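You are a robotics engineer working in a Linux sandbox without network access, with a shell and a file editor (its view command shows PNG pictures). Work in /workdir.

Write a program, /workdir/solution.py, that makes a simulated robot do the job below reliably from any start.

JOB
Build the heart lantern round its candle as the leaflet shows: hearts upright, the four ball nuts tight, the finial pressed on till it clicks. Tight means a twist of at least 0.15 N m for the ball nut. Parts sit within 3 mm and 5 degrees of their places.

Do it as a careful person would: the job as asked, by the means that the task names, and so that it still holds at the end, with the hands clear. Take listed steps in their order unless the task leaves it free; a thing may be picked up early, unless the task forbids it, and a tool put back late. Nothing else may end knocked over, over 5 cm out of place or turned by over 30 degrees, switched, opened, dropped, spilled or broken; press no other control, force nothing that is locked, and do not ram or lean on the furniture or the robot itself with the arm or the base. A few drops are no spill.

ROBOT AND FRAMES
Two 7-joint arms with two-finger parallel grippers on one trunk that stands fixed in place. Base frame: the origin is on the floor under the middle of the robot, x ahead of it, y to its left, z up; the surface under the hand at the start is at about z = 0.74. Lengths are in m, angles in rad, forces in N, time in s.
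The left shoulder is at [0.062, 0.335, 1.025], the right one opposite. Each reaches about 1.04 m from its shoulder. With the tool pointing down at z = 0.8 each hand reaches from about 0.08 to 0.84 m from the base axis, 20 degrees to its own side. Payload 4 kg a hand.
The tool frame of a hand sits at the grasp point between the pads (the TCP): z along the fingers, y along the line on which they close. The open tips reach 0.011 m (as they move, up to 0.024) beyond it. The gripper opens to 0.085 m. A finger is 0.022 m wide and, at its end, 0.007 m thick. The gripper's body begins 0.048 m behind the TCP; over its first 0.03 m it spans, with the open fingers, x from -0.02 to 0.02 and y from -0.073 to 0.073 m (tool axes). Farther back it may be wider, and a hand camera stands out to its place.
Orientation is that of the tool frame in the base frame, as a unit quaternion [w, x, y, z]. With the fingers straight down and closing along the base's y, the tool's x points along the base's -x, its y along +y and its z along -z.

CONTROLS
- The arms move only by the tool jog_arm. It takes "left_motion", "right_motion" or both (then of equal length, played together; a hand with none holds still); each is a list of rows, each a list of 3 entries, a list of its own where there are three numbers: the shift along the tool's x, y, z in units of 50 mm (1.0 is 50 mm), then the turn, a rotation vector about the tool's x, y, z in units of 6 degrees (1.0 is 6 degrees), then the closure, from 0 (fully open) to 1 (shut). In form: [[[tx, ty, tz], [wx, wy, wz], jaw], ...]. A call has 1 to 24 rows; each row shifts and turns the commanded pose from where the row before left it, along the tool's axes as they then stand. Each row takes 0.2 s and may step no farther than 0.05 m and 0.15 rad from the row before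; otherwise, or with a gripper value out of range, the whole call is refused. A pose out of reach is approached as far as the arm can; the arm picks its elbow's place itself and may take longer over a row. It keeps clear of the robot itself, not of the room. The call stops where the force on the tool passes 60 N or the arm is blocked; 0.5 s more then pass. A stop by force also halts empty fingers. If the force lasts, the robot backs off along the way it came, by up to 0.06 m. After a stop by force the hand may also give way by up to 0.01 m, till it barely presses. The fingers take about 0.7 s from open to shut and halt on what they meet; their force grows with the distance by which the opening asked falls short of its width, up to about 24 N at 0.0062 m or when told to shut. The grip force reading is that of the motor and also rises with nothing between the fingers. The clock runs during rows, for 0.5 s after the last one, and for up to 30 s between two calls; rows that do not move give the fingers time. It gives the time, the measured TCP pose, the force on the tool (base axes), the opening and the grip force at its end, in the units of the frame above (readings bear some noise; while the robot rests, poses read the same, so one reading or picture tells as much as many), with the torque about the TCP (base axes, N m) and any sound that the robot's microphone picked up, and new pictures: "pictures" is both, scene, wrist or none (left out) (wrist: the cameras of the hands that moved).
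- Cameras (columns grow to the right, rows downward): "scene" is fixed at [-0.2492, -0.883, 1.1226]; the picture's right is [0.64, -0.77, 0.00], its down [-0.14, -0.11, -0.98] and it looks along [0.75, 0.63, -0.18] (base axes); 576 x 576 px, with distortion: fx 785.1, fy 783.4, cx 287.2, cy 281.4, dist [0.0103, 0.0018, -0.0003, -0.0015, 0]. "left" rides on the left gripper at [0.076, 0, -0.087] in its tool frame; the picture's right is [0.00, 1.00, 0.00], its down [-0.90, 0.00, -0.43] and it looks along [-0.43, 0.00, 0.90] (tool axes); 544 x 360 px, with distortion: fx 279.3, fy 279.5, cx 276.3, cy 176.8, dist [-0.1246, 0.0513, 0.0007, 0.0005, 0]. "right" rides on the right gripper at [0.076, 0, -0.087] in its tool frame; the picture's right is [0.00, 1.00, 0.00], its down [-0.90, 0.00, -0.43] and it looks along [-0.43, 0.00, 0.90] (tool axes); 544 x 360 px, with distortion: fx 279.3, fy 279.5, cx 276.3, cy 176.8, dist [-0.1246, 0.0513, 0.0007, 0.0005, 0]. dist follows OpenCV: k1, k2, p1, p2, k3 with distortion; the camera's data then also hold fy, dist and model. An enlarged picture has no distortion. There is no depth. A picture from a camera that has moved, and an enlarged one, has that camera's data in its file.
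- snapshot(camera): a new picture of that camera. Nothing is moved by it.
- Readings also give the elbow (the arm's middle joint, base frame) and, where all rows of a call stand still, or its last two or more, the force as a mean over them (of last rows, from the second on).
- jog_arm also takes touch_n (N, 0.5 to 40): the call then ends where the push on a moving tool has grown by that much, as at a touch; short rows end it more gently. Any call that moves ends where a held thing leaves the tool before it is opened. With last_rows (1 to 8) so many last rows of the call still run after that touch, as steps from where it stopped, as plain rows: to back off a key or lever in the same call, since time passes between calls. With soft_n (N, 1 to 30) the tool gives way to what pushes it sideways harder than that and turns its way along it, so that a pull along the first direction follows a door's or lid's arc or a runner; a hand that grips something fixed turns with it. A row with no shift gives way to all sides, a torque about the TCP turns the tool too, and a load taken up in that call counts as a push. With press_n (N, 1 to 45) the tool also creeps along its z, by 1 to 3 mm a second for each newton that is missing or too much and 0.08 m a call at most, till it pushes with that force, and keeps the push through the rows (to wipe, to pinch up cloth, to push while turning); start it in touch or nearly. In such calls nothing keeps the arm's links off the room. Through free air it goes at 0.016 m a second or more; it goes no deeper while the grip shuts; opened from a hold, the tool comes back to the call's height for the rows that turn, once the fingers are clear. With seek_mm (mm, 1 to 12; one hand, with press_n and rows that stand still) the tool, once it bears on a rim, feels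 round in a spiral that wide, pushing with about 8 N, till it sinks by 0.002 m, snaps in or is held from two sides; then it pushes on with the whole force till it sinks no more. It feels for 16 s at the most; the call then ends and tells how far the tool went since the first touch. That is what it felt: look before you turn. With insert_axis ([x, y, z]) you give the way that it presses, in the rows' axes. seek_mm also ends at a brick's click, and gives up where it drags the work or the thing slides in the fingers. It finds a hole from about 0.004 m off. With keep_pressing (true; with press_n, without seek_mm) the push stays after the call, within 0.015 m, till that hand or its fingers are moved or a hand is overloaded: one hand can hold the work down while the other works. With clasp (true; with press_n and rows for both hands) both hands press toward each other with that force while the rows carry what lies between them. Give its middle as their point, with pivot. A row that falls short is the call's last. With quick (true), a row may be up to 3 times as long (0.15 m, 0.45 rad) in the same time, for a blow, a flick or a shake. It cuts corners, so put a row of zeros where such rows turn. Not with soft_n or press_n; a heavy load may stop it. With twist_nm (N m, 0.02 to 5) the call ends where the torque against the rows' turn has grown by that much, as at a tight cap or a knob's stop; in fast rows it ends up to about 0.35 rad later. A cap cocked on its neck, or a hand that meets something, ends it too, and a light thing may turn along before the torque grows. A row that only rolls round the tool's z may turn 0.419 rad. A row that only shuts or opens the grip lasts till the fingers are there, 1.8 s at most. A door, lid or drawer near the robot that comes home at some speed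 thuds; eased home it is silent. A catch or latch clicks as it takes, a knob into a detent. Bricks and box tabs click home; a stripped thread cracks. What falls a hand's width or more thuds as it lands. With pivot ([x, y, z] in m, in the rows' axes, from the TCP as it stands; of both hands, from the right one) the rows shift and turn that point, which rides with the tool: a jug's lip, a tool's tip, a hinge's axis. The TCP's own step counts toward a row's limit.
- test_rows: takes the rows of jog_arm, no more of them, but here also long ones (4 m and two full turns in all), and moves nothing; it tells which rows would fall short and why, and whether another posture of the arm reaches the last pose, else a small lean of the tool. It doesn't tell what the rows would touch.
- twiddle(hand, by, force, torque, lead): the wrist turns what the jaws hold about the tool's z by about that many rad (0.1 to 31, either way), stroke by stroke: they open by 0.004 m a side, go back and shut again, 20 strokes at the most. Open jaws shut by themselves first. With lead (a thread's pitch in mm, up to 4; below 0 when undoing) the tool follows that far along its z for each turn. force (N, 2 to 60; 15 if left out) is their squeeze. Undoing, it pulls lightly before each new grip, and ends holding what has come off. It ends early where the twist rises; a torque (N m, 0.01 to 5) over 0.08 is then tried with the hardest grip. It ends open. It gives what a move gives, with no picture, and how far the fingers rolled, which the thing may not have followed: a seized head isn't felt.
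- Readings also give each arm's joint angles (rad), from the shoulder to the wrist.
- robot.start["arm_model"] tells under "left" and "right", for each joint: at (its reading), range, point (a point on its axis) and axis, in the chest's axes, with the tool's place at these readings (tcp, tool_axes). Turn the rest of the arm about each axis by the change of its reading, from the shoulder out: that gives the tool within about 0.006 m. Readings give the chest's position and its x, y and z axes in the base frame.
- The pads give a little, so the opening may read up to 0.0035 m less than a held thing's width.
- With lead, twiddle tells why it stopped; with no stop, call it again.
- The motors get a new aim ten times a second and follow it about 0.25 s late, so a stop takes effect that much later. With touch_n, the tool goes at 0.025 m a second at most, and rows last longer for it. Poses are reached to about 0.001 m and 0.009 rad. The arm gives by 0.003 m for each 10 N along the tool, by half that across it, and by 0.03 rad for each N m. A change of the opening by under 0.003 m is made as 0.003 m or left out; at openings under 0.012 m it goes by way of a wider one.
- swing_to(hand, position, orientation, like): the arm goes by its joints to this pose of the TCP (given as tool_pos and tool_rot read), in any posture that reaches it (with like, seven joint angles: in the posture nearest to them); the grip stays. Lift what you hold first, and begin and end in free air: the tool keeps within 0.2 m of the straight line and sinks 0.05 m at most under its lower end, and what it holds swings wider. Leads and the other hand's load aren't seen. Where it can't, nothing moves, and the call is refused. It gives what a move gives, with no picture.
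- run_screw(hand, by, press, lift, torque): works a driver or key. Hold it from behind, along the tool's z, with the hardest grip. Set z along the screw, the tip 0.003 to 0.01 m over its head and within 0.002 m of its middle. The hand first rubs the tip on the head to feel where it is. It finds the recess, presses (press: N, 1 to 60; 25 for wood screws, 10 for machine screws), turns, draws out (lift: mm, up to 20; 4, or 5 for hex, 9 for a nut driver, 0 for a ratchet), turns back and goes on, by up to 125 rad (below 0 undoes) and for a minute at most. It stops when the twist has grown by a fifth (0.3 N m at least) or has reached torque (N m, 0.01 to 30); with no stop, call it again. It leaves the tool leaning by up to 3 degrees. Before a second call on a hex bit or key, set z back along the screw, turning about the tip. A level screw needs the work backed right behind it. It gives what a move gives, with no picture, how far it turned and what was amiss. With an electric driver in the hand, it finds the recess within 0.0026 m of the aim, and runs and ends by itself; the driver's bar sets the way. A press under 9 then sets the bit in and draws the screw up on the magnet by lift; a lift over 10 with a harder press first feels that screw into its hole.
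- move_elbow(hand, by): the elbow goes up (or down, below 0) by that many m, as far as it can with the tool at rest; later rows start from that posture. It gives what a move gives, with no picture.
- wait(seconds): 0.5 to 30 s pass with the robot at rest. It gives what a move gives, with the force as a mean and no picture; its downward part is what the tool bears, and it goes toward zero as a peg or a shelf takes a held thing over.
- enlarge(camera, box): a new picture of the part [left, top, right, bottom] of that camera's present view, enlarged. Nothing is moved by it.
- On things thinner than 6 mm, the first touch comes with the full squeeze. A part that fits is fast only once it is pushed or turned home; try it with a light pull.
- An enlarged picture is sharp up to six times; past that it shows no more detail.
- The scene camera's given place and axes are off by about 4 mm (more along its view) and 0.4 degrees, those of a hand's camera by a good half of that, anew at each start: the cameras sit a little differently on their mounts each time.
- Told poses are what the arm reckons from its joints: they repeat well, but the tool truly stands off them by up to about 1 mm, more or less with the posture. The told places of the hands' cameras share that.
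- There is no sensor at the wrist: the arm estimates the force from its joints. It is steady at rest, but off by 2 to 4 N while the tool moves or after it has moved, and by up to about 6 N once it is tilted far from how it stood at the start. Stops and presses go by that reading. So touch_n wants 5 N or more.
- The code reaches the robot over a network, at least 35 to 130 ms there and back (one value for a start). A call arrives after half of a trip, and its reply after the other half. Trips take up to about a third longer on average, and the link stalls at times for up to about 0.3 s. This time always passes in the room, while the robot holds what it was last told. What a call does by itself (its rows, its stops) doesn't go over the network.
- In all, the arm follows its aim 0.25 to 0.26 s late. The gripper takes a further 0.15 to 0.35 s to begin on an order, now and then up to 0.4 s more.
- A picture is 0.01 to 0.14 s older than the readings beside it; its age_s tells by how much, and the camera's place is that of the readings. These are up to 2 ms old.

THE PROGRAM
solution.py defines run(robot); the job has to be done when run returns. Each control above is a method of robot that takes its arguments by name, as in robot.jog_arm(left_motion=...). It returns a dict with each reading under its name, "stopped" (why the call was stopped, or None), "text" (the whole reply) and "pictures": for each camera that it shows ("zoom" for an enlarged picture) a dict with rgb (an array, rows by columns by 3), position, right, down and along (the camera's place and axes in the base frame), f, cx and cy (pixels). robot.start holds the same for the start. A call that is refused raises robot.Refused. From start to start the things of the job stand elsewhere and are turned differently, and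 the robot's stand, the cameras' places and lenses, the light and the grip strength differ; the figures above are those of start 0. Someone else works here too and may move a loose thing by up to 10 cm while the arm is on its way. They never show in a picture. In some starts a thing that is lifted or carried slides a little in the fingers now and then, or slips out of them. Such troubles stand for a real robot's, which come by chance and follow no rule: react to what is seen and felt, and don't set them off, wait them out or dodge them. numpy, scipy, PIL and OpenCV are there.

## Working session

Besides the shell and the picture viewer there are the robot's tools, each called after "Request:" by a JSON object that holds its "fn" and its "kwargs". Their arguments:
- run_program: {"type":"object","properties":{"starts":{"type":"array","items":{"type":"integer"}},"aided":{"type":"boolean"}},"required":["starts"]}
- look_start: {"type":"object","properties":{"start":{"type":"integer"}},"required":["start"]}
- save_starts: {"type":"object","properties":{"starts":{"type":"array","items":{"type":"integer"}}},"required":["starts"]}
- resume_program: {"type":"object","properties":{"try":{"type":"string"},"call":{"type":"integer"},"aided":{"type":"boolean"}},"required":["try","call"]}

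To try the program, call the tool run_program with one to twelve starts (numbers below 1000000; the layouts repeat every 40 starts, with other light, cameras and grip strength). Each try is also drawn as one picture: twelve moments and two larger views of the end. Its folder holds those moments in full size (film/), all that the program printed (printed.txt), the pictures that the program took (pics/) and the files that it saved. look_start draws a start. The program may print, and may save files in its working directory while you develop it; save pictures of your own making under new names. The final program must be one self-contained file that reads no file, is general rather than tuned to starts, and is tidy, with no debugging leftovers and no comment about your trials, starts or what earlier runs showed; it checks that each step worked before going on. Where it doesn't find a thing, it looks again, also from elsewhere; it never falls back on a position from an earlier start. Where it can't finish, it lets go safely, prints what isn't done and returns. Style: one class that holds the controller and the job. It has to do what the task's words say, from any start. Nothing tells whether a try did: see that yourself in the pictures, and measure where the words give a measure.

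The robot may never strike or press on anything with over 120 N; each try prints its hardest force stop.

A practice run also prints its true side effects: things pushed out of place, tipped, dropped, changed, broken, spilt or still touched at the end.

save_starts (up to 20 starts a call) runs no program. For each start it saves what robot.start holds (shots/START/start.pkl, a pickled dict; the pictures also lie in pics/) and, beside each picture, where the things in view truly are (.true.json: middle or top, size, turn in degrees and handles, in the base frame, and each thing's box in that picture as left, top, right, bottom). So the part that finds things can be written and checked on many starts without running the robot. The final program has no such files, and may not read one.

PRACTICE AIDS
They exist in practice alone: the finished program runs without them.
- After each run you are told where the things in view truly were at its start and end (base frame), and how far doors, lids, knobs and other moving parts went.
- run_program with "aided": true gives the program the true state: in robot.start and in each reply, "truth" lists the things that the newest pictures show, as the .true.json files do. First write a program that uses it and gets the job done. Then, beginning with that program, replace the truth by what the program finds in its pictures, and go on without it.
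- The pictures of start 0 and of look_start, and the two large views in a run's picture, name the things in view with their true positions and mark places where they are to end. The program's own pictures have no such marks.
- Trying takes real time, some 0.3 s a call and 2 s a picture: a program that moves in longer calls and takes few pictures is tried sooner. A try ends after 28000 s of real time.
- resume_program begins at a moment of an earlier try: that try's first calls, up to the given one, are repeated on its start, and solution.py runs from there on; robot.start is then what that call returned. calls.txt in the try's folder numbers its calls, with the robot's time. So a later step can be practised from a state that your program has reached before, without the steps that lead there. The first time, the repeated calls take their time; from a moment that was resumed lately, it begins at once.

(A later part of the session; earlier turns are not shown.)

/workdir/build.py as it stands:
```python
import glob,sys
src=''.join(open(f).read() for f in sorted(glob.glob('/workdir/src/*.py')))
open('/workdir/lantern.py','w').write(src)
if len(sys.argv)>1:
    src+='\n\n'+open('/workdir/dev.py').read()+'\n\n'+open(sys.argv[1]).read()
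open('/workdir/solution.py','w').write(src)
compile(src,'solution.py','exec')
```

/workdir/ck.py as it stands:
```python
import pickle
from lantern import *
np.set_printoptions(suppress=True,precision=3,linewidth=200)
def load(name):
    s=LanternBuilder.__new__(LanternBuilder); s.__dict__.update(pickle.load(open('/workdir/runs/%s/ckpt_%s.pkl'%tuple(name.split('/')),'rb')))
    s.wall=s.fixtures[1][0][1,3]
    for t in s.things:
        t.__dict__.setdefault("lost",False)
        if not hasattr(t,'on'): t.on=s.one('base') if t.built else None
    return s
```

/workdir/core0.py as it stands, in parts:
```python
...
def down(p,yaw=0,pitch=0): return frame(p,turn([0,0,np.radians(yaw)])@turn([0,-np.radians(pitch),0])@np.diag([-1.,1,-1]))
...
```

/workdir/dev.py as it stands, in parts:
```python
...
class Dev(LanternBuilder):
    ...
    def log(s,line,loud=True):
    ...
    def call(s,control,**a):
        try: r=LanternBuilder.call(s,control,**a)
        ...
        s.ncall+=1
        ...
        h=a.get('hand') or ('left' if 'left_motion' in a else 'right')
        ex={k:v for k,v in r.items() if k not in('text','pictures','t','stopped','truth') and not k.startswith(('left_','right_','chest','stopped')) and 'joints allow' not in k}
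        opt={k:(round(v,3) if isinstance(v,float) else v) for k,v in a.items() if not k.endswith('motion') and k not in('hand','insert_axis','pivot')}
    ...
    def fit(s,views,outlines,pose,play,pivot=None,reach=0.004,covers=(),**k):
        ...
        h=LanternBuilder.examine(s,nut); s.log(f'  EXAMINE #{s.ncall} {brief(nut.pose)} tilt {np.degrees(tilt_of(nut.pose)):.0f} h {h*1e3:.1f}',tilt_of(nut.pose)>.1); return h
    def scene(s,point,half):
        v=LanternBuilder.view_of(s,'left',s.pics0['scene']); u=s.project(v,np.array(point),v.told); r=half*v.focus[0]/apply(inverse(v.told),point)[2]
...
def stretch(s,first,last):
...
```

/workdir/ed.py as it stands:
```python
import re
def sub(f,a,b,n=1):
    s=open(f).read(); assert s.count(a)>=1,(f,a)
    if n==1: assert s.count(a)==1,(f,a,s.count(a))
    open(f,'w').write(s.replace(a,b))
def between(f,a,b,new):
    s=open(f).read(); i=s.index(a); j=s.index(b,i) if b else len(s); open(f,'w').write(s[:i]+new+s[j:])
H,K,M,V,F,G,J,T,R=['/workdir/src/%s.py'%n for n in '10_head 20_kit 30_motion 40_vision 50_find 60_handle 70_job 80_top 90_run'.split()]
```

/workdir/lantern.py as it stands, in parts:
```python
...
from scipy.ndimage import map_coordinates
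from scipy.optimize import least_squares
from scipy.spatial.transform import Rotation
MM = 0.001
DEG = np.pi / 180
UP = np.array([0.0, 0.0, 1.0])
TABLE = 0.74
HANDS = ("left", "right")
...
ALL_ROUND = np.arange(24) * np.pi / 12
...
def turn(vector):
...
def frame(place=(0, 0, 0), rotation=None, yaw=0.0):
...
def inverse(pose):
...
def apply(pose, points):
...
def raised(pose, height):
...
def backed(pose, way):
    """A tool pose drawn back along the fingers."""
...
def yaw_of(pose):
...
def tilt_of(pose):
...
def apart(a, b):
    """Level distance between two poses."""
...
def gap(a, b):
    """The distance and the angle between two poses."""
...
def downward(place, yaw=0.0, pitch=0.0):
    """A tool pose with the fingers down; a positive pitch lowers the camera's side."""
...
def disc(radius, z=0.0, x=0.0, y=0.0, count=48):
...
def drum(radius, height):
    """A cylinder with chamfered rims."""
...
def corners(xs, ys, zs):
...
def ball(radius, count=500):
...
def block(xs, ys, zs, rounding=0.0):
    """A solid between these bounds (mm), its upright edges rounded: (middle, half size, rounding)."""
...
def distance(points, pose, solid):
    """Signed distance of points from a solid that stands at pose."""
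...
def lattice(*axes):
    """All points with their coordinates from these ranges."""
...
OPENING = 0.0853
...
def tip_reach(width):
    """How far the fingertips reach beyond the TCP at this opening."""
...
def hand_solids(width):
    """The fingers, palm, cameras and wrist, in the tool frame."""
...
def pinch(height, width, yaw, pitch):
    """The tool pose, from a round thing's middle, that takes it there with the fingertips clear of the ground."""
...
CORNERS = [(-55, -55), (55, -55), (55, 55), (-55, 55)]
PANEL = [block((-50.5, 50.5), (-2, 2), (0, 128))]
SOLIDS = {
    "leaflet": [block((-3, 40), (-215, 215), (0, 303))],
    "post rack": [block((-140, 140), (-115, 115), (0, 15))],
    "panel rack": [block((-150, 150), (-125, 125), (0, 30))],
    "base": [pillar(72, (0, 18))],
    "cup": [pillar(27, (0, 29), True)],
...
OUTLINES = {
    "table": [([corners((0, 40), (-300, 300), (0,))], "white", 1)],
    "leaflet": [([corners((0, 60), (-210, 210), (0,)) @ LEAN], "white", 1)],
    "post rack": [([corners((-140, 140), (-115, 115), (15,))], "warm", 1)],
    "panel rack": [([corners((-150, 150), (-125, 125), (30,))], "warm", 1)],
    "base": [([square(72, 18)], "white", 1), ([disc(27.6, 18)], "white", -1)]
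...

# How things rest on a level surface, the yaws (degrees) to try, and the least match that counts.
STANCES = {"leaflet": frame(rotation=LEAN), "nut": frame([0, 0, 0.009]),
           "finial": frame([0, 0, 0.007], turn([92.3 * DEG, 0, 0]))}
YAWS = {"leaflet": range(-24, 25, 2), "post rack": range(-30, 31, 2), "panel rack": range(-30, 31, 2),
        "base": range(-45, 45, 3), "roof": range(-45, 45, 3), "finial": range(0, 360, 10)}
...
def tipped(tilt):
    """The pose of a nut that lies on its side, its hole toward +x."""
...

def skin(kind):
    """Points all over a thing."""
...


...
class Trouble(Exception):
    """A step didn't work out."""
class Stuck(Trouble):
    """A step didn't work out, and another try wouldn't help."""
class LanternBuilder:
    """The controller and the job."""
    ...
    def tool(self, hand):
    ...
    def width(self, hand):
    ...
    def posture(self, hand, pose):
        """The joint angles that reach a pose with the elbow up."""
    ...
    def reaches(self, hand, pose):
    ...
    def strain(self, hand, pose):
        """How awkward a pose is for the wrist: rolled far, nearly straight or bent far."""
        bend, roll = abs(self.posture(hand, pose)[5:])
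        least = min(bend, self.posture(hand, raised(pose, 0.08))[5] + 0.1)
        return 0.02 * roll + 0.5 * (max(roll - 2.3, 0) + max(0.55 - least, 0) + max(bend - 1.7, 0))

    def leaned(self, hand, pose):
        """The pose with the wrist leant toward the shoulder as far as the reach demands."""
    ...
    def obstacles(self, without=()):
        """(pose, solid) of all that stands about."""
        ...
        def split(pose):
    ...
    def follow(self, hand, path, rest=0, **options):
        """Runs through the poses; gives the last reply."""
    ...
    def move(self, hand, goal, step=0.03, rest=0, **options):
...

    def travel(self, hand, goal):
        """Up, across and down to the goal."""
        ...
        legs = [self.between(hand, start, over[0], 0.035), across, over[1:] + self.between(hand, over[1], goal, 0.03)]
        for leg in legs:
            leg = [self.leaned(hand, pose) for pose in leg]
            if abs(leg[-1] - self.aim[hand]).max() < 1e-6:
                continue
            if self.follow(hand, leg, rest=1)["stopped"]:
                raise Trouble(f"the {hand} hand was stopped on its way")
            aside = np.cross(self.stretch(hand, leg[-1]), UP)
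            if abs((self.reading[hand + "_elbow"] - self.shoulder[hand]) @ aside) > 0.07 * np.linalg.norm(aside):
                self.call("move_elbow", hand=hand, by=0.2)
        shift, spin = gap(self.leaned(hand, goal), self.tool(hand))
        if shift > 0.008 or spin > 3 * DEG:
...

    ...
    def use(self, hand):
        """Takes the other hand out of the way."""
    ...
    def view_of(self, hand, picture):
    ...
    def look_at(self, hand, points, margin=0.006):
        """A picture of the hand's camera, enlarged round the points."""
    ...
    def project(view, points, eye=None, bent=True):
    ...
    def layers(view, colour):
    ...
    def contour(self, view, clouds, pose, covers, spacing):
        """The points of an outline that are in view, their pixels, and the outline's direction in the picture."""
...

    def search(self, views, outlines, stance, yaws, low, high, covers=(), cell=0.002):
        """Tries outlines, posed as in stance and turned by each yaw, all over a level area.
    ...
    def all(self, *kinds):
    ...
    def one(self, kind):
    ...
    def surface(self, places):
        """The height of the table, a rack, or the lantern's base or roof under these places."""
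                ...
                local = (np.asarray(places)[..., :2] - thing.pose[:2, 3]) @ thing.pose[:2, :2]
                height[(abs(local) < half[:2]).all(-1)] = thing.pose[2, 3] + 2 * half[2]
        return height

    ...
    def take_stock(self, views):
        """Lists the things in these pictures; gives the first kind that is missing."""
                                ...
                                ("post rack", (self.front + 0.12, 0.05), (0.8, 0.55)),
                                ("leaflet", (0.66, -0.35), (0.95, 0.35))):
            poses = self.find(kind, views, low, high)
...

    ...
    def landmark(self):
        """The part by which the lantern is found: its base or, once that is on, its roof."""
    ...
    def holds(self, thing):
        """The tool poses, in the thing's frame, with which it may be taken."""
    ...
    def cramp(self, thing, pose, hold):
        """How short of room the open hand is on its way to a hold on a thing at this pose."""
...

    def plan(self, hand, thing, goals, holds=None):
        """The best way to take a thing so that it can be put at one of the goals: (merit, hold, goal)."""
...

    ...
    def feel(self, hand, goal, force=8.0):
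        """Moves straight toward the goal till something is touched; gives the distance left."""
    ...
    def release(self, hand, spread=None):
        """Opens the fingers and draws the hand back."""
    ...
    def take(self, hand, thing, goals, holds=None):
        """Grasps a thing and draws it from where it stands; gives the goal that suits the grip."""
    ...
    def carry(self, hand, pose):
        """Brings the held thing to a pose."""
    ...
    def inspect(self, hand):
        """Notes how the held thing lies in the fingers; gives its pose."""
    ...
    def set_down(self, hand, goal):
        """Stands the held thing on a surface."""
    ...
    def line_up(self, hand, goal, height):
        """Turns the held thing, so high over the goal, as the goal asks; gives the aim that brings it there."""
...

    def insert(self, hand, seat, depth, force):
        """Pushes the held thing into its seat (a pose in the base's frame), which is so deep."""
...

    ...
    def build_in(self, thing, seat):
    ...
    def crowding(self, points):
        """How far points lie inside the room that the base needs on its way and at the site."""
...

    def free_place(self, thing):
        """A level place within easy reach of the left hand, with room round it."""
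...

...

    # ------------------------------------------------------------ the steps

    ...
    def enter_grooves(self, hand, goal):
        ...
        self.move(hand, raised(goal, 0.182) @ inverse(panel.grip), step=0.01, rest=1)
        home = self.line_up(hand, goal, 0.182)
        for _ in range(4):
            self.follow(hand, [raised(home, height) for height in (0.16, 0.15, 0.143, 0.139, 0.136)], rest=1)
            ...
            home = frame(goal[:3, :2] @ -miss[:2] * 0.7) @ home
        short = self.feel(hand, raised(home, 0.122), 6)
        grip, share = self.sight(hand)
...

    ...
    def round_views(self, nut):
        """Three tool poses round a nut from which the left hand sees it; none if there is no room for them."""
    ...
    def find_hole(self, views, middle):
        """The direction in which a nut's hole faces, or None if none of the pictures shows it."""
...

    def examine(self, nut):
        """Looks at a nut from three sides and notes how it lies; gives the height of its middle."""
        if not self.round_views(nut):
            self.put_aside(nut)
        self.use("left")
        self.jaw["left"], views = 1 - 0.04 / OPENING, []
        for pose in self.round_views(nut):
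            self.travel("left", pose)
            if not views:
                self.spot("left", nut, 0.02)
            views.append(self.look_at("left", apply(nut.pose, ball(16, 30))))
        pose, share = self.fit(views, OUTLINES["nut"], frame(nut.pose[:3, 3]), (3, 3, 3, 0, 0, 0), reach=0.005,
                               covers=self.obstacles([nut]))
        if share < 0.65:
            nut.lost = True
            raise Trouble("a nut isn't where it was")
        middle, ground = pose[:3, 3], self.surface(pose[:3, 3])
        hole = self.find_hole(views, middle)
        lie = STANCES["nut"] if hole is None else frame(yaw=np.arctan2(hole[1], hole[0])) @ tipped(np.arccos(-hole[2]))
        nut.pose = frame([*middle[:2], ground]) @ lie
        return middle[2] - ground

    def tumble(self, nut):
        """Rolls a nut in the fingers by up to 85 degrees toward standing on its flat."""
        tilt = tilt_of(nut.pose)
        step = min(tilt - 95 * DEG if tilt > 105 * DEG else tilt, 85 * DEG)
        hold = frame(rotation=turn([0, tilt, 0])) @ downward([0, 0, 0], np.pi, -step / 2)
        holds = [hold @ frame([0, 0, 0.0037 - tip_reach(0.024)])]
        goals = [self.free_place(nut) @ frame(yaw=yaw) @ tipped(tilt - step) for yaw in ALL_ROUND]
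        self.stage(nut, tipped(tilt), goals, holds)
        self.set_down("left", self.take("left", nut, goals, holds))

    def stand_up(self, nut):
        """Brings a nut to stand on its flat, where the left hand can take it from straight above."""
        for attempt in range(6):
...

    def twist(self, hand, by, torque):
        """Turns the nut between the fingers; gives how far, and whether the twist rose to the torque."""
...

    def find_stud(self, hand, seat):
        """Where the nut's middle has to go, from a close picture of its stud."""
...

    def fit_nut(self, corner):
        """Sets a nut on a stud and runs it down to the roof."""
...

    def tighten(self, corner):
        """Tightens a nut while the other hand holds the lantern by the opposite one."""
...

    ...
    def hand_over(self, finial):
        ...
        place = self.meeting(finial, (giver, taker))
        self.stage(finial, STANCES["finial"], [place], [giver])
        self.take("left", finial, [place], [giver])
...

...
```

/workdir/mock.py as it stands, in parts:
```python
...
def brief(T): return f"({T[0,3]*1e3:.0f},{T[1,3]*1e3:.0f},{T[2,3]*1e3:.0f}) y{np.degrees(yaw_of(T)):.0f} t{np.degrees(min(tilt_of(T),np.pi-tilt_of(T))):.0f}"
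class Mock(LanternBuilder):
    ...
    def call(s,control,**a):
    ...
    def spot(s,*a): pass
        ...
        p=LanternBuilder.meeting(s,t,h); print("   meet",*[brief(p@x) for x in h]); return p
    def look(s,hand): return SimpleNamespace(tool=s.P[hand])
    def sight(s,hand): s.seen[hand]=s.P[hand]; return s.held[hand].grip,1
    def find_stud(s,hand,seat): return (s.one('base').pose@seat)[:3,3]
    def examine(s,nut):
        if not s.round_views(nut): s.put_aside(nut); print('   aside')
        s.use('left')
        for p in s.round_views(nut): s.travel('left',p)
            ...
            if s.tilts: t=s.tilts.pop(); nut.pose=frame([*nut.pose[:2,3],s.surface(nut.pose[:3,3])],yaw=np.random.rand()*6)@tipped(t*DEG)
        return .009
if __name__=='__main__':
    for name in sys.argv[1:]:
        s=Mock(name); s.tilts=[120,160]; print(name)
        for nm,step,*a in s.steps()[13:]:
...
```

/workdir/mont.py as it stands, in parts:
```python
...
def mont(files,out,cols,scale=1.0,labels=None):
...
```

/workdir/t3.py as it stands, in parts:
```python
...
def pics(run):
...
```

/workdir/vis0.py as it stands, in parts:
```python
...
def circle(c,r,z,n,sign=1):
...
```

```bash
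cd /workdir; cat > e1.py <<'E'
from ed import *
sub(F,"""                height[(abs(local) < half[:2]).all(-1)] = thing.pose[2, 3] + 2 * half[2]
""","""                height = np.maximum(height, (abs(local) < half[:2]).all(-1) * (thing.pose[2, 3] + 2 * half[2]))
""")
# elbow
between(M,"        for leg in legs:\n","        shift, spin = gap(self.leaned(hand, goal)",'''        for leg in legs:
            leg = np.array([self.leaned(hand, pose) for pose in leg])
            if abs(leg[-1] - self.aim[hand]).max() < 1e-6:
                continue
            spin = sum(gap(a, b)[1] for a, b in zip(leg, leg[1:]))
            for piece in np.array_split(leg, int(spin / 0.75) + 1 if hand == "left" else 1):
                if self.follow(hand, piece, rest=1)["stopped"]:
                    raise Trouble(f"the {hand} hand was stopped on its way")
                self.raise_elbow(hand)
''')
sub(M,'''    def travel(self, hand, goal):''','''    def raise_elbow(self, hand):
        """Rolling the tool swings the elbow out, toward the wall or the other arm."""
        aside = np.cross(self.stretch(hand, self.aim[hand]), UP)
        if abs((self.reading[hand + "_elbow"] - self.shoulder[hand]) @ aside) > 0.08 * np.linalg.norm(aside):
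            self.call("move_elbow", hand=hand, by=0.2)

    def travel(self, hand, goal):''')
sub(M,'''        """How awkward a pose is for the wrist: rolled far, nearly straight or bent far."""
        bend, roll = abs(self.posture(hand, pose)[5:])
        least = min(bend, self.posture(hand, raised(pose, 0.08))[5] + 0.1)
        return 0.02 * roll + 0.5 * (max(roll - 2.3, 0) + max(0.55 - least, 0) + max(bend - 1.7, 0))''',
'''        """How awkward a pose is for the wrist: rolled far, nearly straight, bent far or near the wall."""
        sway, bend, roll = abs(self.posture(hand, pose)[4:])
        least = min(bend, self.posture(hand, raised(pose, 0.08))[5] + 0.1)
        near = 6 * (backed(pose, self.links[2])[1, 3] - self.wall + 0.16)
        return 0.02 * roll + 0.5 * np.maximum([roll - 2.3, 0.55 - least, bend - 1.7, sway - 1.6, near], 0).sum()''')
# places
between(J,"    def free_place(self, thing):","    # ------------------------------------------------------------ the steps",'''    def free_places(self, thing):
        """Level places within reach of the left hand, those with the most room round them first."""
        places = lattice(np.arange(self.front + 0.06, 0.72, 0.01), np.arange(0.1, 0.44, 0.01), [0])
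        places[:, 2] = self.surface(places)
        level = np.all([self.surface(places + offset) == places[:, 2] for offset in disc(45, count=12)], 0)
        places = places[level & (self.crowding(places) < -0.02)]
        racks = self.all("post rack", "panel rack")
        room = np.min([distance(places + 0.01 * UP, other.pose, solid) for other in self.things
                       if not any(other is one for one in (thing, *racks)) for solid in SOLIDS[other.kind]], 0)
        merit = (np.minimum(room, 0.06) + 0.2 * np.minimum(room, 0.15) + places[:, 2]
                 - 0.08 * np.linalg.norm(places[:, :2] - [0.54, 0.27], axis=1) - np.maximum(places[:, 0] - 0.65, 0))
        places = places[np.argsort(-merit)]
        while len(places):
            yield frame(places[0])
            places = places[np.linalg.norm(places - places[0], axis=1) > 0.055]

    def shift(self, thing, goals, holds=None):
        """Moves a thing to one of the goals, with the hand that suits it."""
        hand = max(HANDS, key=lambda hand: self.plan(hand, thing, goals, holds)[0] + 0.5 * (hand == "left")
                   - 99 * bool(self.held[hand]))
        self.set_down(hand, self.take(hand, thing, goals, holds))

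    def put_aside(self, thing):
        stance = STANCES.get(thing.kind, frame())
        self.shift(thing, self.spreads(thing, stance, self.holds(thing)))

    def spreads(self, thing, stance, holds):
        """Poses in this stance, on free ground, at which the left hand has easy reach and room for one of the holds."""
        best = (np.inf, None)
        for _, place in zip(range(10), self.free_places(thing)):
            poses = [place @ frame(yaw=yaw) @ stance for yaw in ALL_ROUND]
            costs = np.array([self.effort("left", thing, pose, holds) for pose in poses])
            if costs.min() < best[0] - 0.03:
                best = (costs.min(), [pose for pose, cost in zip(poses, costs) if cost < costs.min() + 0.05])
            if best[0] < 0.08:
                break
        if best[1] is None:
            raise Stuck(f"there is no room to put down the {thing.kind}")
        return best[1]

    def stage(self, thing, stance, holds):
        """Lays a thing so that the left hand can take it easily with one of the holds."""
        effort = self.effort("left", thing, thing.pose, holds)
        if effort > 0.15:
            poses = self.spreads(thing, stance, holds)
            if effort > self.effort("left", thing, poses[0], holds) + 0.15:
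                self.shift(thing, poses)

    def turn_over(self, thing, stance, new_stance, holds):
        """Takes a thing with the hand leaning one way, and sets it down with the hand leaning the other way."""
        self.stage(thing, stance, holds)
        self.set_down("left", self.take("left", thing, self.spreads(thing, new_stance, holds), holds))

''')
sub(G,'''    def plan(self, hand, thing, goals, holds=None):''','''    def effort(self, hand, thing, pose, holds):
        """How awkward the easiest of these holds is, on a thing at this pose."""
        least = np.inf
        for strain, k in sorted((self.strain(hand, pose @ hold), k) for k, hold in enumerate(holds)
                                if self.reaches(hand, pose @ hold) and self.reaches(hand, raised(pose @ hold, 0.05))):
            if strain < least:
                least = min(least, strain + self.cramp(thing, pose, holds[k]))
        return least

    def plan(self, hand, thing, goals, holds=None):''')
sub(T,"        self.stage(finial, STANCES[\"finial\"], [place], [giver])","        self.stage(finial, STANCES[\"finial\"], [giver])")
between(T,"    def examine(self, nut):","    def twist(",'''    def examine(self, nut):
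        """Looks at a nut from three sides and notes how it lies."""
        if not self.round_views(nut):
            self.put_aside(nut)
        self.use("left")
        self.jaw["left"], views = 1 - 0.04 / OPENING, []
        for pose in self.round_views(nut):
            self.travel("left", pose)
            if not views:
                self.spot("left", nut, 0.028)
            views.append(self.look_at("left", apply(nut.pose, ball(16, 30))))
        pose, share = self.fit(views, OUTLINES["nut"], frame(nut.pose[:3, 3]), (3, 3, 3, 0, 0, 0), reach=0.005,
                               covers=self.obstacles([nut]))
        if share < 0.65:
            nut.lost = True
            raise Trouble("a nut isn't where it was")
        hole = self.find_hole(views, pose[:3, 3])
        lie = STANCES["nut"] if hole is None else frame(yaw=np.arctan2(hole[1], hole[0])) @ tipped(np.arccos(-hole[2]))
        nut.pose = frame([*pose[:2, 3], self.surface(pose[:3, 3])]) @ lie

    def stand_up(self, nut):
        """Brings a nut to stand on its flat. It falls onto it from under 35 degrees, and else rolls hole up."""
        for _ in range(10):
            self.examine(nut)
            tilt = tilt_of(nut.pose)
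            if tilt < DEG:
                return
            step = min(tilt, 102 * DEG) if tilt < 133 * DEG else tilt - 112 * DEG
            hold = (frame(rotation=turn([0, tilt, 0])) @ downward([0, 0, 0], np.pi, -0.56 * step)
                    @ frame([0.0009 * step, 0, 0.0037 - tip_reach(0.024)]))
            self.turn_over(nut, tipped(tilt), tipped(tilt - step), [hold])
        raise Stuck("a nut couldn't be stood on its flat")

''')
E
python3 e1.py && python3 build.py && python3 - <<'E'
from ed import *
between('/workdir/dev.py',"    def examine(s,nut):","    def scene(","""    def examine(s,nut):
        LanternBuilder.examine(s,nut); s.log(f'  EXAMINE #{s.ncall} {brief(nut.pose)} tilt {np.degrees(tilt_of(nut.pose)):.0f}',tilt_of(nut.pose)>.1)
""")
sub('/workdir/dev.py',"and 'joints allow' not in k}","and 'joints allow' not in k and not k.startswith(('hardest press','stops so far'))}")
sub('/workdir/mock.py',"        return .009\n","")
sub('/workdir/mock.py',"s.tilts=[120,160]","s.tilts=[120,130,160]")
sub('/workdir/mock.py',"    def look(s,hand)","""    def turn_over(s,t,a,b,h):
        p=t.pose; s.picks=[]; LanternBuilder.turn_over(s,t,a,b,h); print('   turn',t.kind,round(np.degrees(tilt_of(a))),brief(p),'|',' > '.join(s.picks))
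    def set_jaw(s,h,w):
        getattr(s,'picks',[]).append(f'{brief(s.aim[h])} s{s.strain(h,s.aim[h]):.2f}'); return LanternBuilder.set_jaw(s,h,w)
    def look(s,hand)""")
E
time python3 mock.py 032_start{85,87,90,89}/the_roof
```

```text
032_start85/the_roof
   turn nut 160 (422,199,751) y-96 t20 | (422,199,770) y-15 t0 s0.05 > (649,330,779) y6 t0 s0.00 > (651,322,785) y105 t27 s0.04 > (657,332,779) y15 t21 s0.00
   nut 1 there is no room to put down the nut
032_start87/the_roof
   turn nut 160 (450,303,751) y-42 t20 | (450,303,770) y-0 t0 s0.05 > (649,360,779) y-18 t0 s0.01 > (653,353,785) y120 t27 s0.07 > (657,360,779) y-0 t21 s0.00
   nut 1 there is no room to put down the nut
032_start90/the_roof
   aside
   turn nut 160 (647,290,766) y-132 t20 | (641,284,785) y48 t27 s0.04 > (655,292,779) y15 t21 s0.01
   nut 1 there is no room to put down the nut
032_start89/the_roof
   turn nut 160 (674,61,751) y92 t20 | (674,70,770) y-88 t27 s0.03 > (625,208,779) y-15 t21 s0.00
   nut 1 there is no room to put down the nut
real	0m12.135s
user	0m12.126s
sys	0m0.116s
```

```bash
cd /workdir; python3 - <<'E'
from ed import *
sub(T,"tipped(tilt), tipped(tilt - step), [hold])","tipped(tilt), raised(tipped(tilt - step), 0.002), [hold])")
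E
python3 build.py; time python3 mock.py 032_start{85,87,90,89,80,81}/the_roof
```

```text
032_start85/the_roof
   turn nut 160 (422,199,751) y-92 t20 | (422,199,770) y-15 t0 s0.05 > (649,330,779) y2 t0 s0.00 > (651,322,785) y105 t27 s0.04 > (657,332,781) y15 t21 s0.00
   turn nut 112 (649,330,768) y-165 t68 | (649,330,787) y-60 t0 s0.02 > (649,330,779) y15 t0 s0.01 > (649,314,779) y90 t57 s0.07 > (638,319,776) y-135 t45 s0.01
   turn nut 10 (649,330,768) y-135 t10 | (650,331,789) y-135 t6 s0.11 > (651,330,783) y-0 t4 s0.00
   turn nut 130 (426,337,751) y-152 t50 | (426,337,770) y-15 t0 s0.07 > (649,330,779) y47 t0 s0.02 > (649,314,779) y90 t57 s0.07 > (638,319,776) y-135 t45 s0.01
   turn nut 28 (649,330,768) y-135 t28 | (653,334,788) y-135 t16 s0.15 > (654,330,782) y-0 t12 s0.00
   turn nut 120 (424,445,751) y111 t60 | (424,445,770) y-105 t0 s0.14 > (649,330,779) y54 t0 s0.02 > (649,314,779) y90 t57 s0.07 > (638,319,776) y-135 t45 s0.01
   turn nut 18 (649,330,768) y-135 t18 | (651,332,788) y-135 t10 s0.13 > (652,330,783) y0 t8 s0.00
   meet (533,256,850) y115 t44 (529,240,840) y6 t62
  ok 2308
032_start87/the_roof
   turn nut 160 (450,303,751) y-19 t20 | (450,303,770) y30 t0 s0.06 > (649,360,779) y-11 t0 s0.00 > (653,353,785) y120 t27 s0.07 > (657,360,781) y-0 t21 s0.00
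   turn nut 112 (649,360,768) y180 t68 | (649,360,787) y15 t0 s0.00 > (649,180,764) y-90 t0 s0.03 > (653,196,764) y-105 t57 s0.05 > (641,347,776) y-120 t45 s0.01
   turn nut 10 (649,360,768) y-120 t10 | (650,362,789) y-120 t6 s0.04 > (651,360,783) y-0 t4 s0.00
   turn nut 130 (495,376,766) y109 t50 | (495,376,785) y15 t0 s0.00 > (649,180,764) y-19 t0 s0.00 > (653,196,764) y-105 t57 s0.05 > (641,347,776) y-120 t45 s0.01
   turn nut 28 (649,360,768) y-120 t28 | (652,364,788) y-120 t16 s0.07 > (654,360,782) y0 t12 s0.00
   turn nut 120 (579,436,766) y-127 t60 | (579,436,785) y-15 t0 s0.01 > (649,410,779) y22 t0 s0.01 > (649,394,779) y90 t57 s0.09 > (641,397,776) y-120 t45 s0.01
   turn nut 18 (649,410,768) y-120 t18 | (651,413,788) y-120 t10 s0.08 > (652,410,783) y0 t8 s0.00
   meet (529,257,848) y90 t46 (529,240,840) y-0 t46
  ok 2171
032_start90/the_roof
   aside
   turn nut 160 (647,290,766) y-0 t20 | (647,290,785) y0 t0 s0.00 > (647,290,779) y-75 t0 s0.02 > (649,282,785) y105 t27 s0.05 > (655,292,781) y15 t21 s0.01
   turn nut 112 (647,290,768) y-165 t68 | (647,290,787) y-60 t0 s0.02 > (677,340,779) y15 t0 s0.01 > (677,324,779) y90 t57 s0.05 > (636,279,776) y-135 t45 s0.01
   turn nut 10 (647,290,768) y-135 t10 | (648,291,789) y-135 t6 s0.08 > (649,290,783) y-0 t4 s0.00
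   turn nut 130 (527,330,766) y141 t50 | (527,330,785) y-60 t0 s0.02 > (647,340,779) y69 t0 s0.02 > (647,324,779) y90 t57 s0.07 > (639,327,776) y-120 t45 s0.02
   turn nut 28 (647,340,768) y-120 t28 | (650,344,788) y-120 t16 s0.12 > (652,340,782) y0 t12 s0.00
   turn nut 120 (506,429,751) y59 t60 | (506,429,770) y75 t0 s0.12 > (647,340,779) y-59 t0 s0.02 > (651,324,779) y105 t57 s0.11 > (639,327,776) y-120 t45 s0.02
   turn nut 18 (647,340,768) y-120 t18 | (649,343,788) y-120 t10 s0.05 > (650,340,783) y0 t8 s0.00
   aside
   meet (577,-224,891) y90 t36 (577,-240,880) y-0 t56
  ok 2339
032_start89/the_roof
   turn nut 160 (674,61,751) y-18 t20 | (674,61,770) y-90 t0 s0.02 > (617,210,779) y-12 t0 s0.00 > (621,217,785) y-120 t27 s0.05 > (625,208,781) y-15 t21 s0.00
   turn nut 112 (617,210,768) y165 t68 | (617,210,787) y0 t0 s0.00 > (617,150,779) y-105 t0 s0.03 > (625,164,779) y-120 t57 s0.10 > (617,194,776) y-90 t45 s0.02
   turn nut 10 (617,210,768) y-90 t10 | (617,212,789) y-90 t6 s0.03 > (619,210,783) y-15 t4 s0.00
   turn nut 130 (382,181,751) y25 t50 | (382,181,770) y0 t0 s0.09 > (617,150,779) y35 t0 s0.02 > (625,164,779) y-120 t57 s0.10 > (617,194,776) y-90 t45 s0.02
   turn nut 28 (617,210,768) y-90 t28 | (617,215,788) y-90 t16 s0.03 > (622,209,782) y-15 t12 s0.00
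   turn nut 120 (732,119,751) y-98 t60 | (732,119,770) y-15 t0 s0.00 > (637,260,779) y-7 t0 s0.00 > (637,244,779) y90 t57 s0.06 > (637,184,776) y-90 t45 s0.02
   turn nut 18 (637,200,768) y-90 t18 | (637,203,788) y-90 t10 s0.03 > (640,199,783) y-15 t8 s0.00
   meet (520,-163,938) y90 t46 (520,-180,930) y-0 t46
  ok 2155
032_start80/the_roof
   aside
   turn nut 160 (649,310,766) y21 t20 | (649,310,785) y0 t0 s0.00 > (649,310,779) y-96 t0 s0.03 > (651,302,785) y105 t27 s0.05 > (657,310,781) y0 t21 s0.00
   turn nut 112 (649,310,768) y180 t68 | (649,310,787) y-75 t0 s0.03 > (699,340,779) y15 t0 s0.01 > (699,324,779) y90 t57 s0.04 > (638,299,776) y-135 t45 s0.01
   turn nut 10 (649,310,768) y-135 t10 | (650,311,789) y-135 t6 s0.09 > (651,310,783) y-0 t4 s0.00
   turn nut 130 (569,340,766) y-9 t50 | (569,340,785) y30 t0 s0.01 > (679,290,779) y-51 t0 s0.02 > (679,274,779) y90 t57 s0.04 > (571,347,776) y-120 t45 s0.01
   turn nut 28 (579,360,768) y-120 t28 | (582,364,788) y-120 t16 s0.16 > (584,360,782) y0 t12 s0.00
   turn nut 120 (670,399,766) y-54 t60 | (670,399,785) y15 t0 s0.00 > (649,370,779) y-6 t0 s0.00 > (653,354,779) y105 t57 s0.07 > (571,367,776) y-120 t45 s0.01
   turn nut 18 (579,380,768) y-120 t18 | (581,383,788) y-120 t10 s0.12 > (582,380,783) y0 t8 s0.00
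   aside
   meet (579,-224,891) y90 t36 (579,-240,880) y-0 t56
  ok 2364
032_start81/the_roof
   turn nut 160 (467,240,766) y53 t20 | (472,247,785) y-127 t27 s0.18 > (615,280,781) y-0 t21 s0.00
   turn nut 112 (607,280,768) y180 t68 | (607,280,787) y-90 t0 s0.03 > (637,230,779) y-0 t0 s0.00 > (637,214,779) y90 t57 s0.06 > (596,269,776) y-135 t45 s0.01
   turn nut 10 (607,280,768) y-135 t10 | (608,281,789) y-135 t6 s0.07 > (609,280,783) y-0 t4 s0.00
   turn nut 130 (376,241,751) y-17 t50 | (376,241,770) y-15 t0 s0.11 > (637,230,779) y-88 t0 s0.03 > (637,214,779) y90 t57 s0.06 > (596,269,776) y-135 t45 s0.01
   turn nut 28 (607,280,768) y-135 t28 | (611,284,788) y-135 t16 s0.13 > (612,280,782) y-0 t12 s0.00
   turn nut 120 (457,340,766) y-64 t60 | (457,340,785) y15 t0 s0.02 > (627,280,779) y-11 t0 s0.00 > (627,264,779) y90 t57 s0.08 > (526,259,776) y-135 t45 s0.01
   turn nut 18 (537,270,768) y-135 t18 | (539,272,788) y-135 t10 s0.11 > (540,269,783) y-15 t8 s0.00
   meet (520,-224,891) y90 t36 (520,-240,880) y-0 t56
  ok 2243
real	0m56.454s
user	0m56.277s
sys	0m0.364s
```

```bash
cd /workdir; cat > e2.py <<'E'
from ed import *
between(T,"    def fit_nut(self, corner):","    def tighten(",'''    def set_on_stud(self, hand, seat):
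        """Sets the held nut on the end of its stud; gives the nut's pose once it is run down."""
        base, nut = self.one("base"), self.held[hand]
        goal = min((base.pose @ seat @ frame(yaw=yaw) for yaw in ALL_ROUND),
                   key=lambda goal: abs(self.posture(hand, goal @ inverse(nut.grip))[6] + 1.2))
        for _ in range(4):
            self.carry(hand, raised(goal, 0.033))
            self.spot(hand, self.landmark())
            goal[:3, 3] = self.find_stud(hand, seat)
            stud = inverse(base.pose) @ goal
            home = self.steer(hand, goal, self.line_up(hand, goal, 0.033), (0.018, 0.013, 0.01), 0.0005)
            self.feel(hand, raised(home, -0.003), 5)
            self.spot(hand, self.landmark())
            pose = self.inspect(hand)
            if apart(pose, base.pose @ stud) < 0.0018 and 0.002 < (pose - goal)[2, 3] < 0.009:
                return frame([*pose[:2, 3], goal[2, 3]])
            self.move(hand, raised(home, 0.02), step=0.005)
        raise Trouble("a nut couldn't be set on its stud")

    def run_down(self, hand, nut, goal):
        """Turns a nut till it bears on the roof; the hand is set on it afresh between the spells of turning."""
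        turned = 0
        for by in (6, 13, 13, 8, 4, 4, 4, 4):
            rolled, rose = self.twist(hand, by, 0.06)
            turned, self.held[hand] = turned + rolled, None
            if rose and turned > 25:
                return self.release(hand, 0.04)
            rest = max(0.0058 - turned * MM / (2 * np.pi), 0)
            if self.width(hand) < 0.02:
                self.release(hand, 0.04)
                nut.pose = raised(goal, rest)
                self.spot(hand, nut, 0.004)
            hold = pinch(0.009, 0.024, yaw_of(self.tool(hand)) + np.pi, 0)
            self.move(hand, raised(goal @ hold, rest / 2), step=0.006)
        self.release(hand, 0.04)
        raise Stuck("a nut didn't run down its stud")

    def fit_nut(self, corner):
        base, hand = self.one("base"), "left"
        nut = min((nut for nut in self.all("nut") if not nut.built), key=lambda nut: apart(nut.pose, base.pose))
        self.stand_up(nut)
        seat = frame([*np.array(CORNERS[corner]) * MM, 0.165])
        self.take(hand, nut, [base.pose @ seat @ frame(yaw=yaw) for yaw in ALL_ROUND],
                  [pinch(0.009, 0.024, yaw, 0) for yaw in ALL_ROUND])
        self.run_down(hand, nut, self.set_on_stud(hand, seat))
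        self.build_in(nut, seat)

''')
sub(G,'''    def insert(self, hand, seat, depth, force):''','''    def steer(self, hand, goal, home, heights, tolerance):
        """Lowers the held thing through these heights till a picture has it right over the goal;
        gives the aim that takes it from there to the goal."""
        for _ in range(4):
            self.follow(hand, [raised(home, height) for height in heights], rest=1)
            miss = apply(inverse(goal), (self.look(hand).tool @ self.held[hand].grip)[:3, 3])
            home = raised(self.aim[hand], -miss[2])
            if (abs(miss[:2]) < tolerance).all():
                break
            home = frame(goal[:3, :2] @ -miss[:2] * 0.7) @ home
        return home

    def insert(self, hand, seat, depth, force):''')
between(J,"        home = self.line_up(hand, goal, 0.182)\n","        short = self.feel(",'''        home = self.steer(hand, goal, self.line_up(hand, goal, 0.182), (0.16, 0.15, 0.143, 0.139, 0.136),
                          (0.001, 0.0005))
''')
E
python3 e2.py; grep -n "def take_stock" -A32 src/50_find.py >/dev/null; python3 - <<'E'
import t3,ck,os,json
from lantern import *
from mock import brief
s=ck.load('032_start80/finding_the_parts'); P=t3.pics('032_start80'); print(P[:6]); print(brief(s.one('base').pose))
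V=[]
for f in P[:5]:
    p=json.load(open(f[:-4]+'.json')); p['rgb']=cv2.imread(f)[:,:,::-1]; V.append(s.view_of('right' if 'right' in f else 'left',p))
print(s.take_stock(V)); 
for t in s.things: print(t.kind,brief(t.pose))
places,scores,best=s.search(V,OUTLINES['base'],raised(frame(),TABLE),np.array(YAWS['base'])*DEG,(.45,-.2),(.8,.2),s.obstacles())
i=np.unravel_index(scores.argmax(),scores.shape); print(places[i],scores[i])
os.system('python3 mont.py v/a.png 3 0.9 '+' '.join([P[1],P[4],P[3]]))
E
```

```text
['runs/032_start80/pics/010_right.png', 'runs/032_start80/pics/014_right.png', 'runs/032_start80/pics/020_left.png', 'runs/032_start80/pics/023_left.png', 'runs/032_start80/pics/027_left.png', 'runs/032_start80/pics/033_right.png']
(653,-18,740) y2 t0
candle
panel rack (650,-297,740) y4 t0
post rack (658,297,740) y-14 t0
leaflet (687,283,755) y-12 t31
post (734,188,743) y76 t0
post (748,245,743) y76 t0
post (762,301,743) y76 t0
post (776,357,743) y76 t0
red panel (722,-356,743) y-86 t0
pink panel (713,-228,743) y-86 t0
red panel (768,-225,743) y-86 t0
pink panel (777,-352,743) y-86 t0
roof (588,-301,770) y3 t0
base (652,-17,740) y3 t0
cup (662,297,755) y0 t0
[ 0.652 -0.018] 0.7426081
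```

View /workdir/v/a.png

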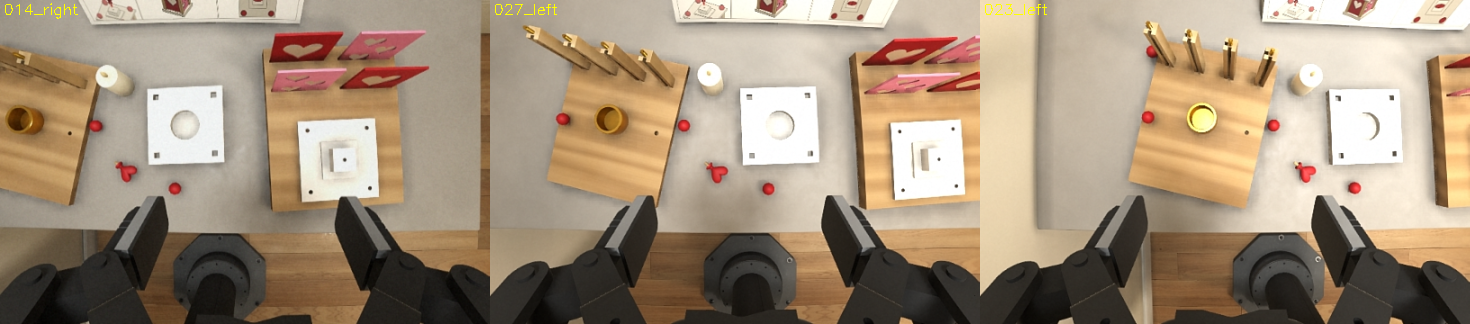

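```bash
cd /workdir; cat > e3.py <<'E'
from ed import *
sub(F,'("leaflet", (0.66, -0.35), (0.95, 0.35))','("leaflet", (self.front + 0.385, -0.15), (self.front + 0.47, 0.15))')
sub(K,'''# How things rest on a level surface,''','''FALLEN = {
    "post": [([corners((-9, 9), (-9, 9), (12, 141)), corners((-5, 5), (-5, 5), (0, 13)),
               np.vstack([disc(3, 140), disc(3, 156)])], "any", 0)],
    "candle": [([drum(20, 70), np.vstack([disc(2, 69), disc(4.5, 77), disc(1, 89)])], "any", 0)],
    **dict.fromkeys(PANELS, [([corners((-50.5, 50.5), (-2, 2), (0, 128))], "red", 1)]),
}

# Points inside the hearts of the panels.
HEART = np.array([(x, 0, z) for x, z in ((-11, 6), (-7, 8), (-12, 1), (-6, 3), (-6, -4), (0, 0), (0, -5), (0, -10),
                                         (6, -4), (6, 3), (12, 1), (7, 8), (11, 6))]) * MM
HEARTS = {"red panel": 2 * HEART + 0.073 * UP,
          "pink panel": np.vstack([HEART + np.array([x, 0, z]) * MM for x, z in ((-17, 99), (17, 70), (-17, 41))])}

# How things rest on a level surface,''')
sub(K,'''PANEL = [block(''','''PANELS = ("red panel", "pink panel")
PANEL = [block(''')
sub(K,'''def skin(kind):''','''def lying(kind):
    """The pose of a post, the candle or a panel that lies with its middle over the origin and its top toward -y."""
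    height, middle = {"post": (9, 78), "candle": (20, 35)}.get(kind, (2, 64))
    return frame([0, middle * MM, height * MM], turn([90 * DEG, 0, 0]))


def fallen(kind, pose):
    return kind in FALLEN and tilt_of(pose) > 5 * DEG


def outlines_of(kind, pose):
    return (FALLEN if fallen(kind, pose) else OUTLINES)[kind]


def skin(kind):''')
sub(V,"    def search(self, views,",'''    def redness(self, view):
        """For each pixel: 1 where it is red, below 0 where it isn't, and 0 on the fingers and on known things."""
        field = np.where(self.layers(view, "red")[0] > 0.12 * view.rgb.sum(-1), 1, -0.5).astype(np.float32)
        known = [(thing.pose, solid) for thing in self.things for solid in SOLIDS[thing.kind]
                 if not (thing.lost or thing.kind.endswith(("rack", "base")))]
        for pose, (middle, half, _) in known + [(view.tool, solid) for solid in hand_solids(view.width)[6:]]:
            points = apply(pose, middle + lattice(*[(-1, 1)] * 3) * (half + 0.003))
            if apply(inverse(view.eye), points)[:, 2].min() > 0.01:
                cv2.fillConvexPoly(field, cv2.convexHull(np.int32(self.project(view, points, bent=False))), 0)
        return cv2.GaussianBlur(field, (0, 0), 2)

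    def fit_red_patch(self, views, place):
        """The pose, within a hand's length of a place, at which a panel best covers the red that nothing explains."""
        fields = [self.redness(view) for view in views]
        face = lattice(np.linspace(-47, 47, 10), [0], np.linspace(-61, 61, 12)) * MM

        def loss(values):
            middles, turns = values[:3].T, Rotation.from_rotvec(values[3:].T).as_matrix()
            points = middles[:, None] + face @ turns.transpose(0, 2, 1)
            total = 3000 * np.maximum(self.surface(points) - points[..., 2], 0).mean(1)
            for view, field in zip(views, fields):
                sight = view.eye[:3, 3] - middles
                area = abs((sight * turns[:, :, 1]).sum(1)) / np.linalg.norm(sight, axis=1) ** 3
                total -= area * cv2.remap(field, np.float32(self.project(view, points)), None, cv2.INTER_LINEAR).mean(1)
            return total

        bounds = [(at - 0.2, at + 0.2) for at in place] + [(TABLE, TABLE + 0.2)] + [(-2.2, 2.2)] * 3
        best = differential_evolution(loss, bounds, "rand1bin", 250, 25, 0.003, (0.3, 0.8), 0.9, seed=0,
                                      polish=False, updating="deferred", vectorized=True)
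        return frame(best.x[:3], turn(best.x[3:])) @ frame(-0.064 * UP), -best.fun

    def face_up(self, views, kind, pose):
        """Which way round a panel lies within its outline, by its hearts; None if they aren't seen."""
        poses = [pose @ frame(0.064 * UP, np.diag([x, x * z, z])) @ frame(-0.064 * UP) for x in (1, -1) for z in (1, -1)]
        fields = [self.redness(view) for view in views]
        red = [np.mean([cv2.remap(field, np.float32(self.project(view, apply(pose, HEARTS[kind])))[None], None,
                                  cv2.INTER_LINEAR) for view, field in zip(views, fields)]) for pose in poses]
        print('   hearts',np.round(red,2))
        return poses[np.argmin(red)] if min(red) < 0.1 else None

    def search(self, views,''')
sub(H,"from scipy.optimize import least_squares","from scipy.optimize import differential_evolution, least_squares")
E
python3 e3.py; python3 build.py; cat > t27.py <<'E'
import t3,ck,os,json,re,time,glob,sys
from lantern import *
from mock import brief
def case(r,k=0):
    P=t3.pics(r); L=open(f'runs/{r}/log.txt').read()
    m=list(re.finditer(r'TROUBLE #(\d+) (.*)',L)); i=[j for j,x in enumerate(m) if 'slipped' in x.group(2)][k]
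    s=ck.load(f'{r}/trouble{i+1}') if os.path.exists(f'runs/{r}/ckpt_trouble{i+1}.pkl') else ck.load(f'{r}/trouble')
    n=int(m[i].group(1)); k=[j for j,p in enumerate(P) if 'scene' in p and int(p.split('/')[-1].split('_')[0])>n][0]
    t=[t for t in s.things if t.lost][0]; hand='right' if t.pose[1,3]<0 else 'left'; V=[]
    for f in P[k+1:k+4]:
        p=json.load(open(f[:-4]+'.json')); p['rgb']=cv2.imread(f)[:,:,::-1]; V.append(s.view_of(hand,p))
    return s,t,V
def draw(s,V,kind,pose,ol=None):
    ims=[]
    for v in V:
        im=np.ascontiguousarray(v.rgb[:,:,::-1].astype(np.uint8))
        for cl,_,_ in ol or FALLEN[kind]:
            for p in s.contour(v,cl,pose,None,6)[1]: cv2.circle(im,tuple(np.int32(p)),1,(0,255,0),-1)
        if kind in HEARTS:
            for p in s.project(v,apply(pose,HEARTS[kind])): cv2.circle(im,tuple(np.int32(p)),1,(255,0,0),-1)
        ims.append(im)
    return np.hstack(ims)
if __name__=='__main__':
    out=[]
    for r in '028_start15 031_start19 031_start44 032_start91'.split():
        s,t,V=case(r); t0=time.time(); pose,sc=s.fit_red_patch(V,t.pose[:2,3]); print(r,t.kind,brief(t.pose),'->',brief(pose@frame(.064*UP)),round(sc,2),round(time.time()-t0,1))
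        pose,q=s.fit(V,FALLEN[t.kind],pose,(5,5,5,4,4,4),pose@frame(.064*UP),.008,s.obstacles()); print('  ',brief(pose@frame(.064*UP)),q)
        p2=s.face_up(V,t.kind,pose); out.append(draw(s,V,t.kind,pose if p2 is None else p2))
    cv2.imwrite('v/a.png',cv2.resize(np.vstack(out),None,fx=.8,fy=.8,interpolation=cv2.INTER_AREA))
E
python3 t27.py
```

```text
Traceback (most recent call last):
  File "/workdir/t27.py", line 26, in <module>
    s,t,V=case(r); t0=time.time(); pose,sc=s.fit_red_patch(V,t.pose[:2,3]); print(r,t.kind,brief(t.pose),'->',brief(pose@frame(.064*UP)),round(sc,2),round(time.time()-t0,1))
                                           ~~~~~~~~~~~~~~~^^^^^^^^^^^^^^^^
  File "/workdir/lantern.py", line 779, in fit_red_patch
    best = differential_evolution(loss, bounds, "rand1bin", 250, 25, 0.003, (0.3, 0.8), 0.9, seed=0,
ValueError: Please select a valid mutation strategy
```

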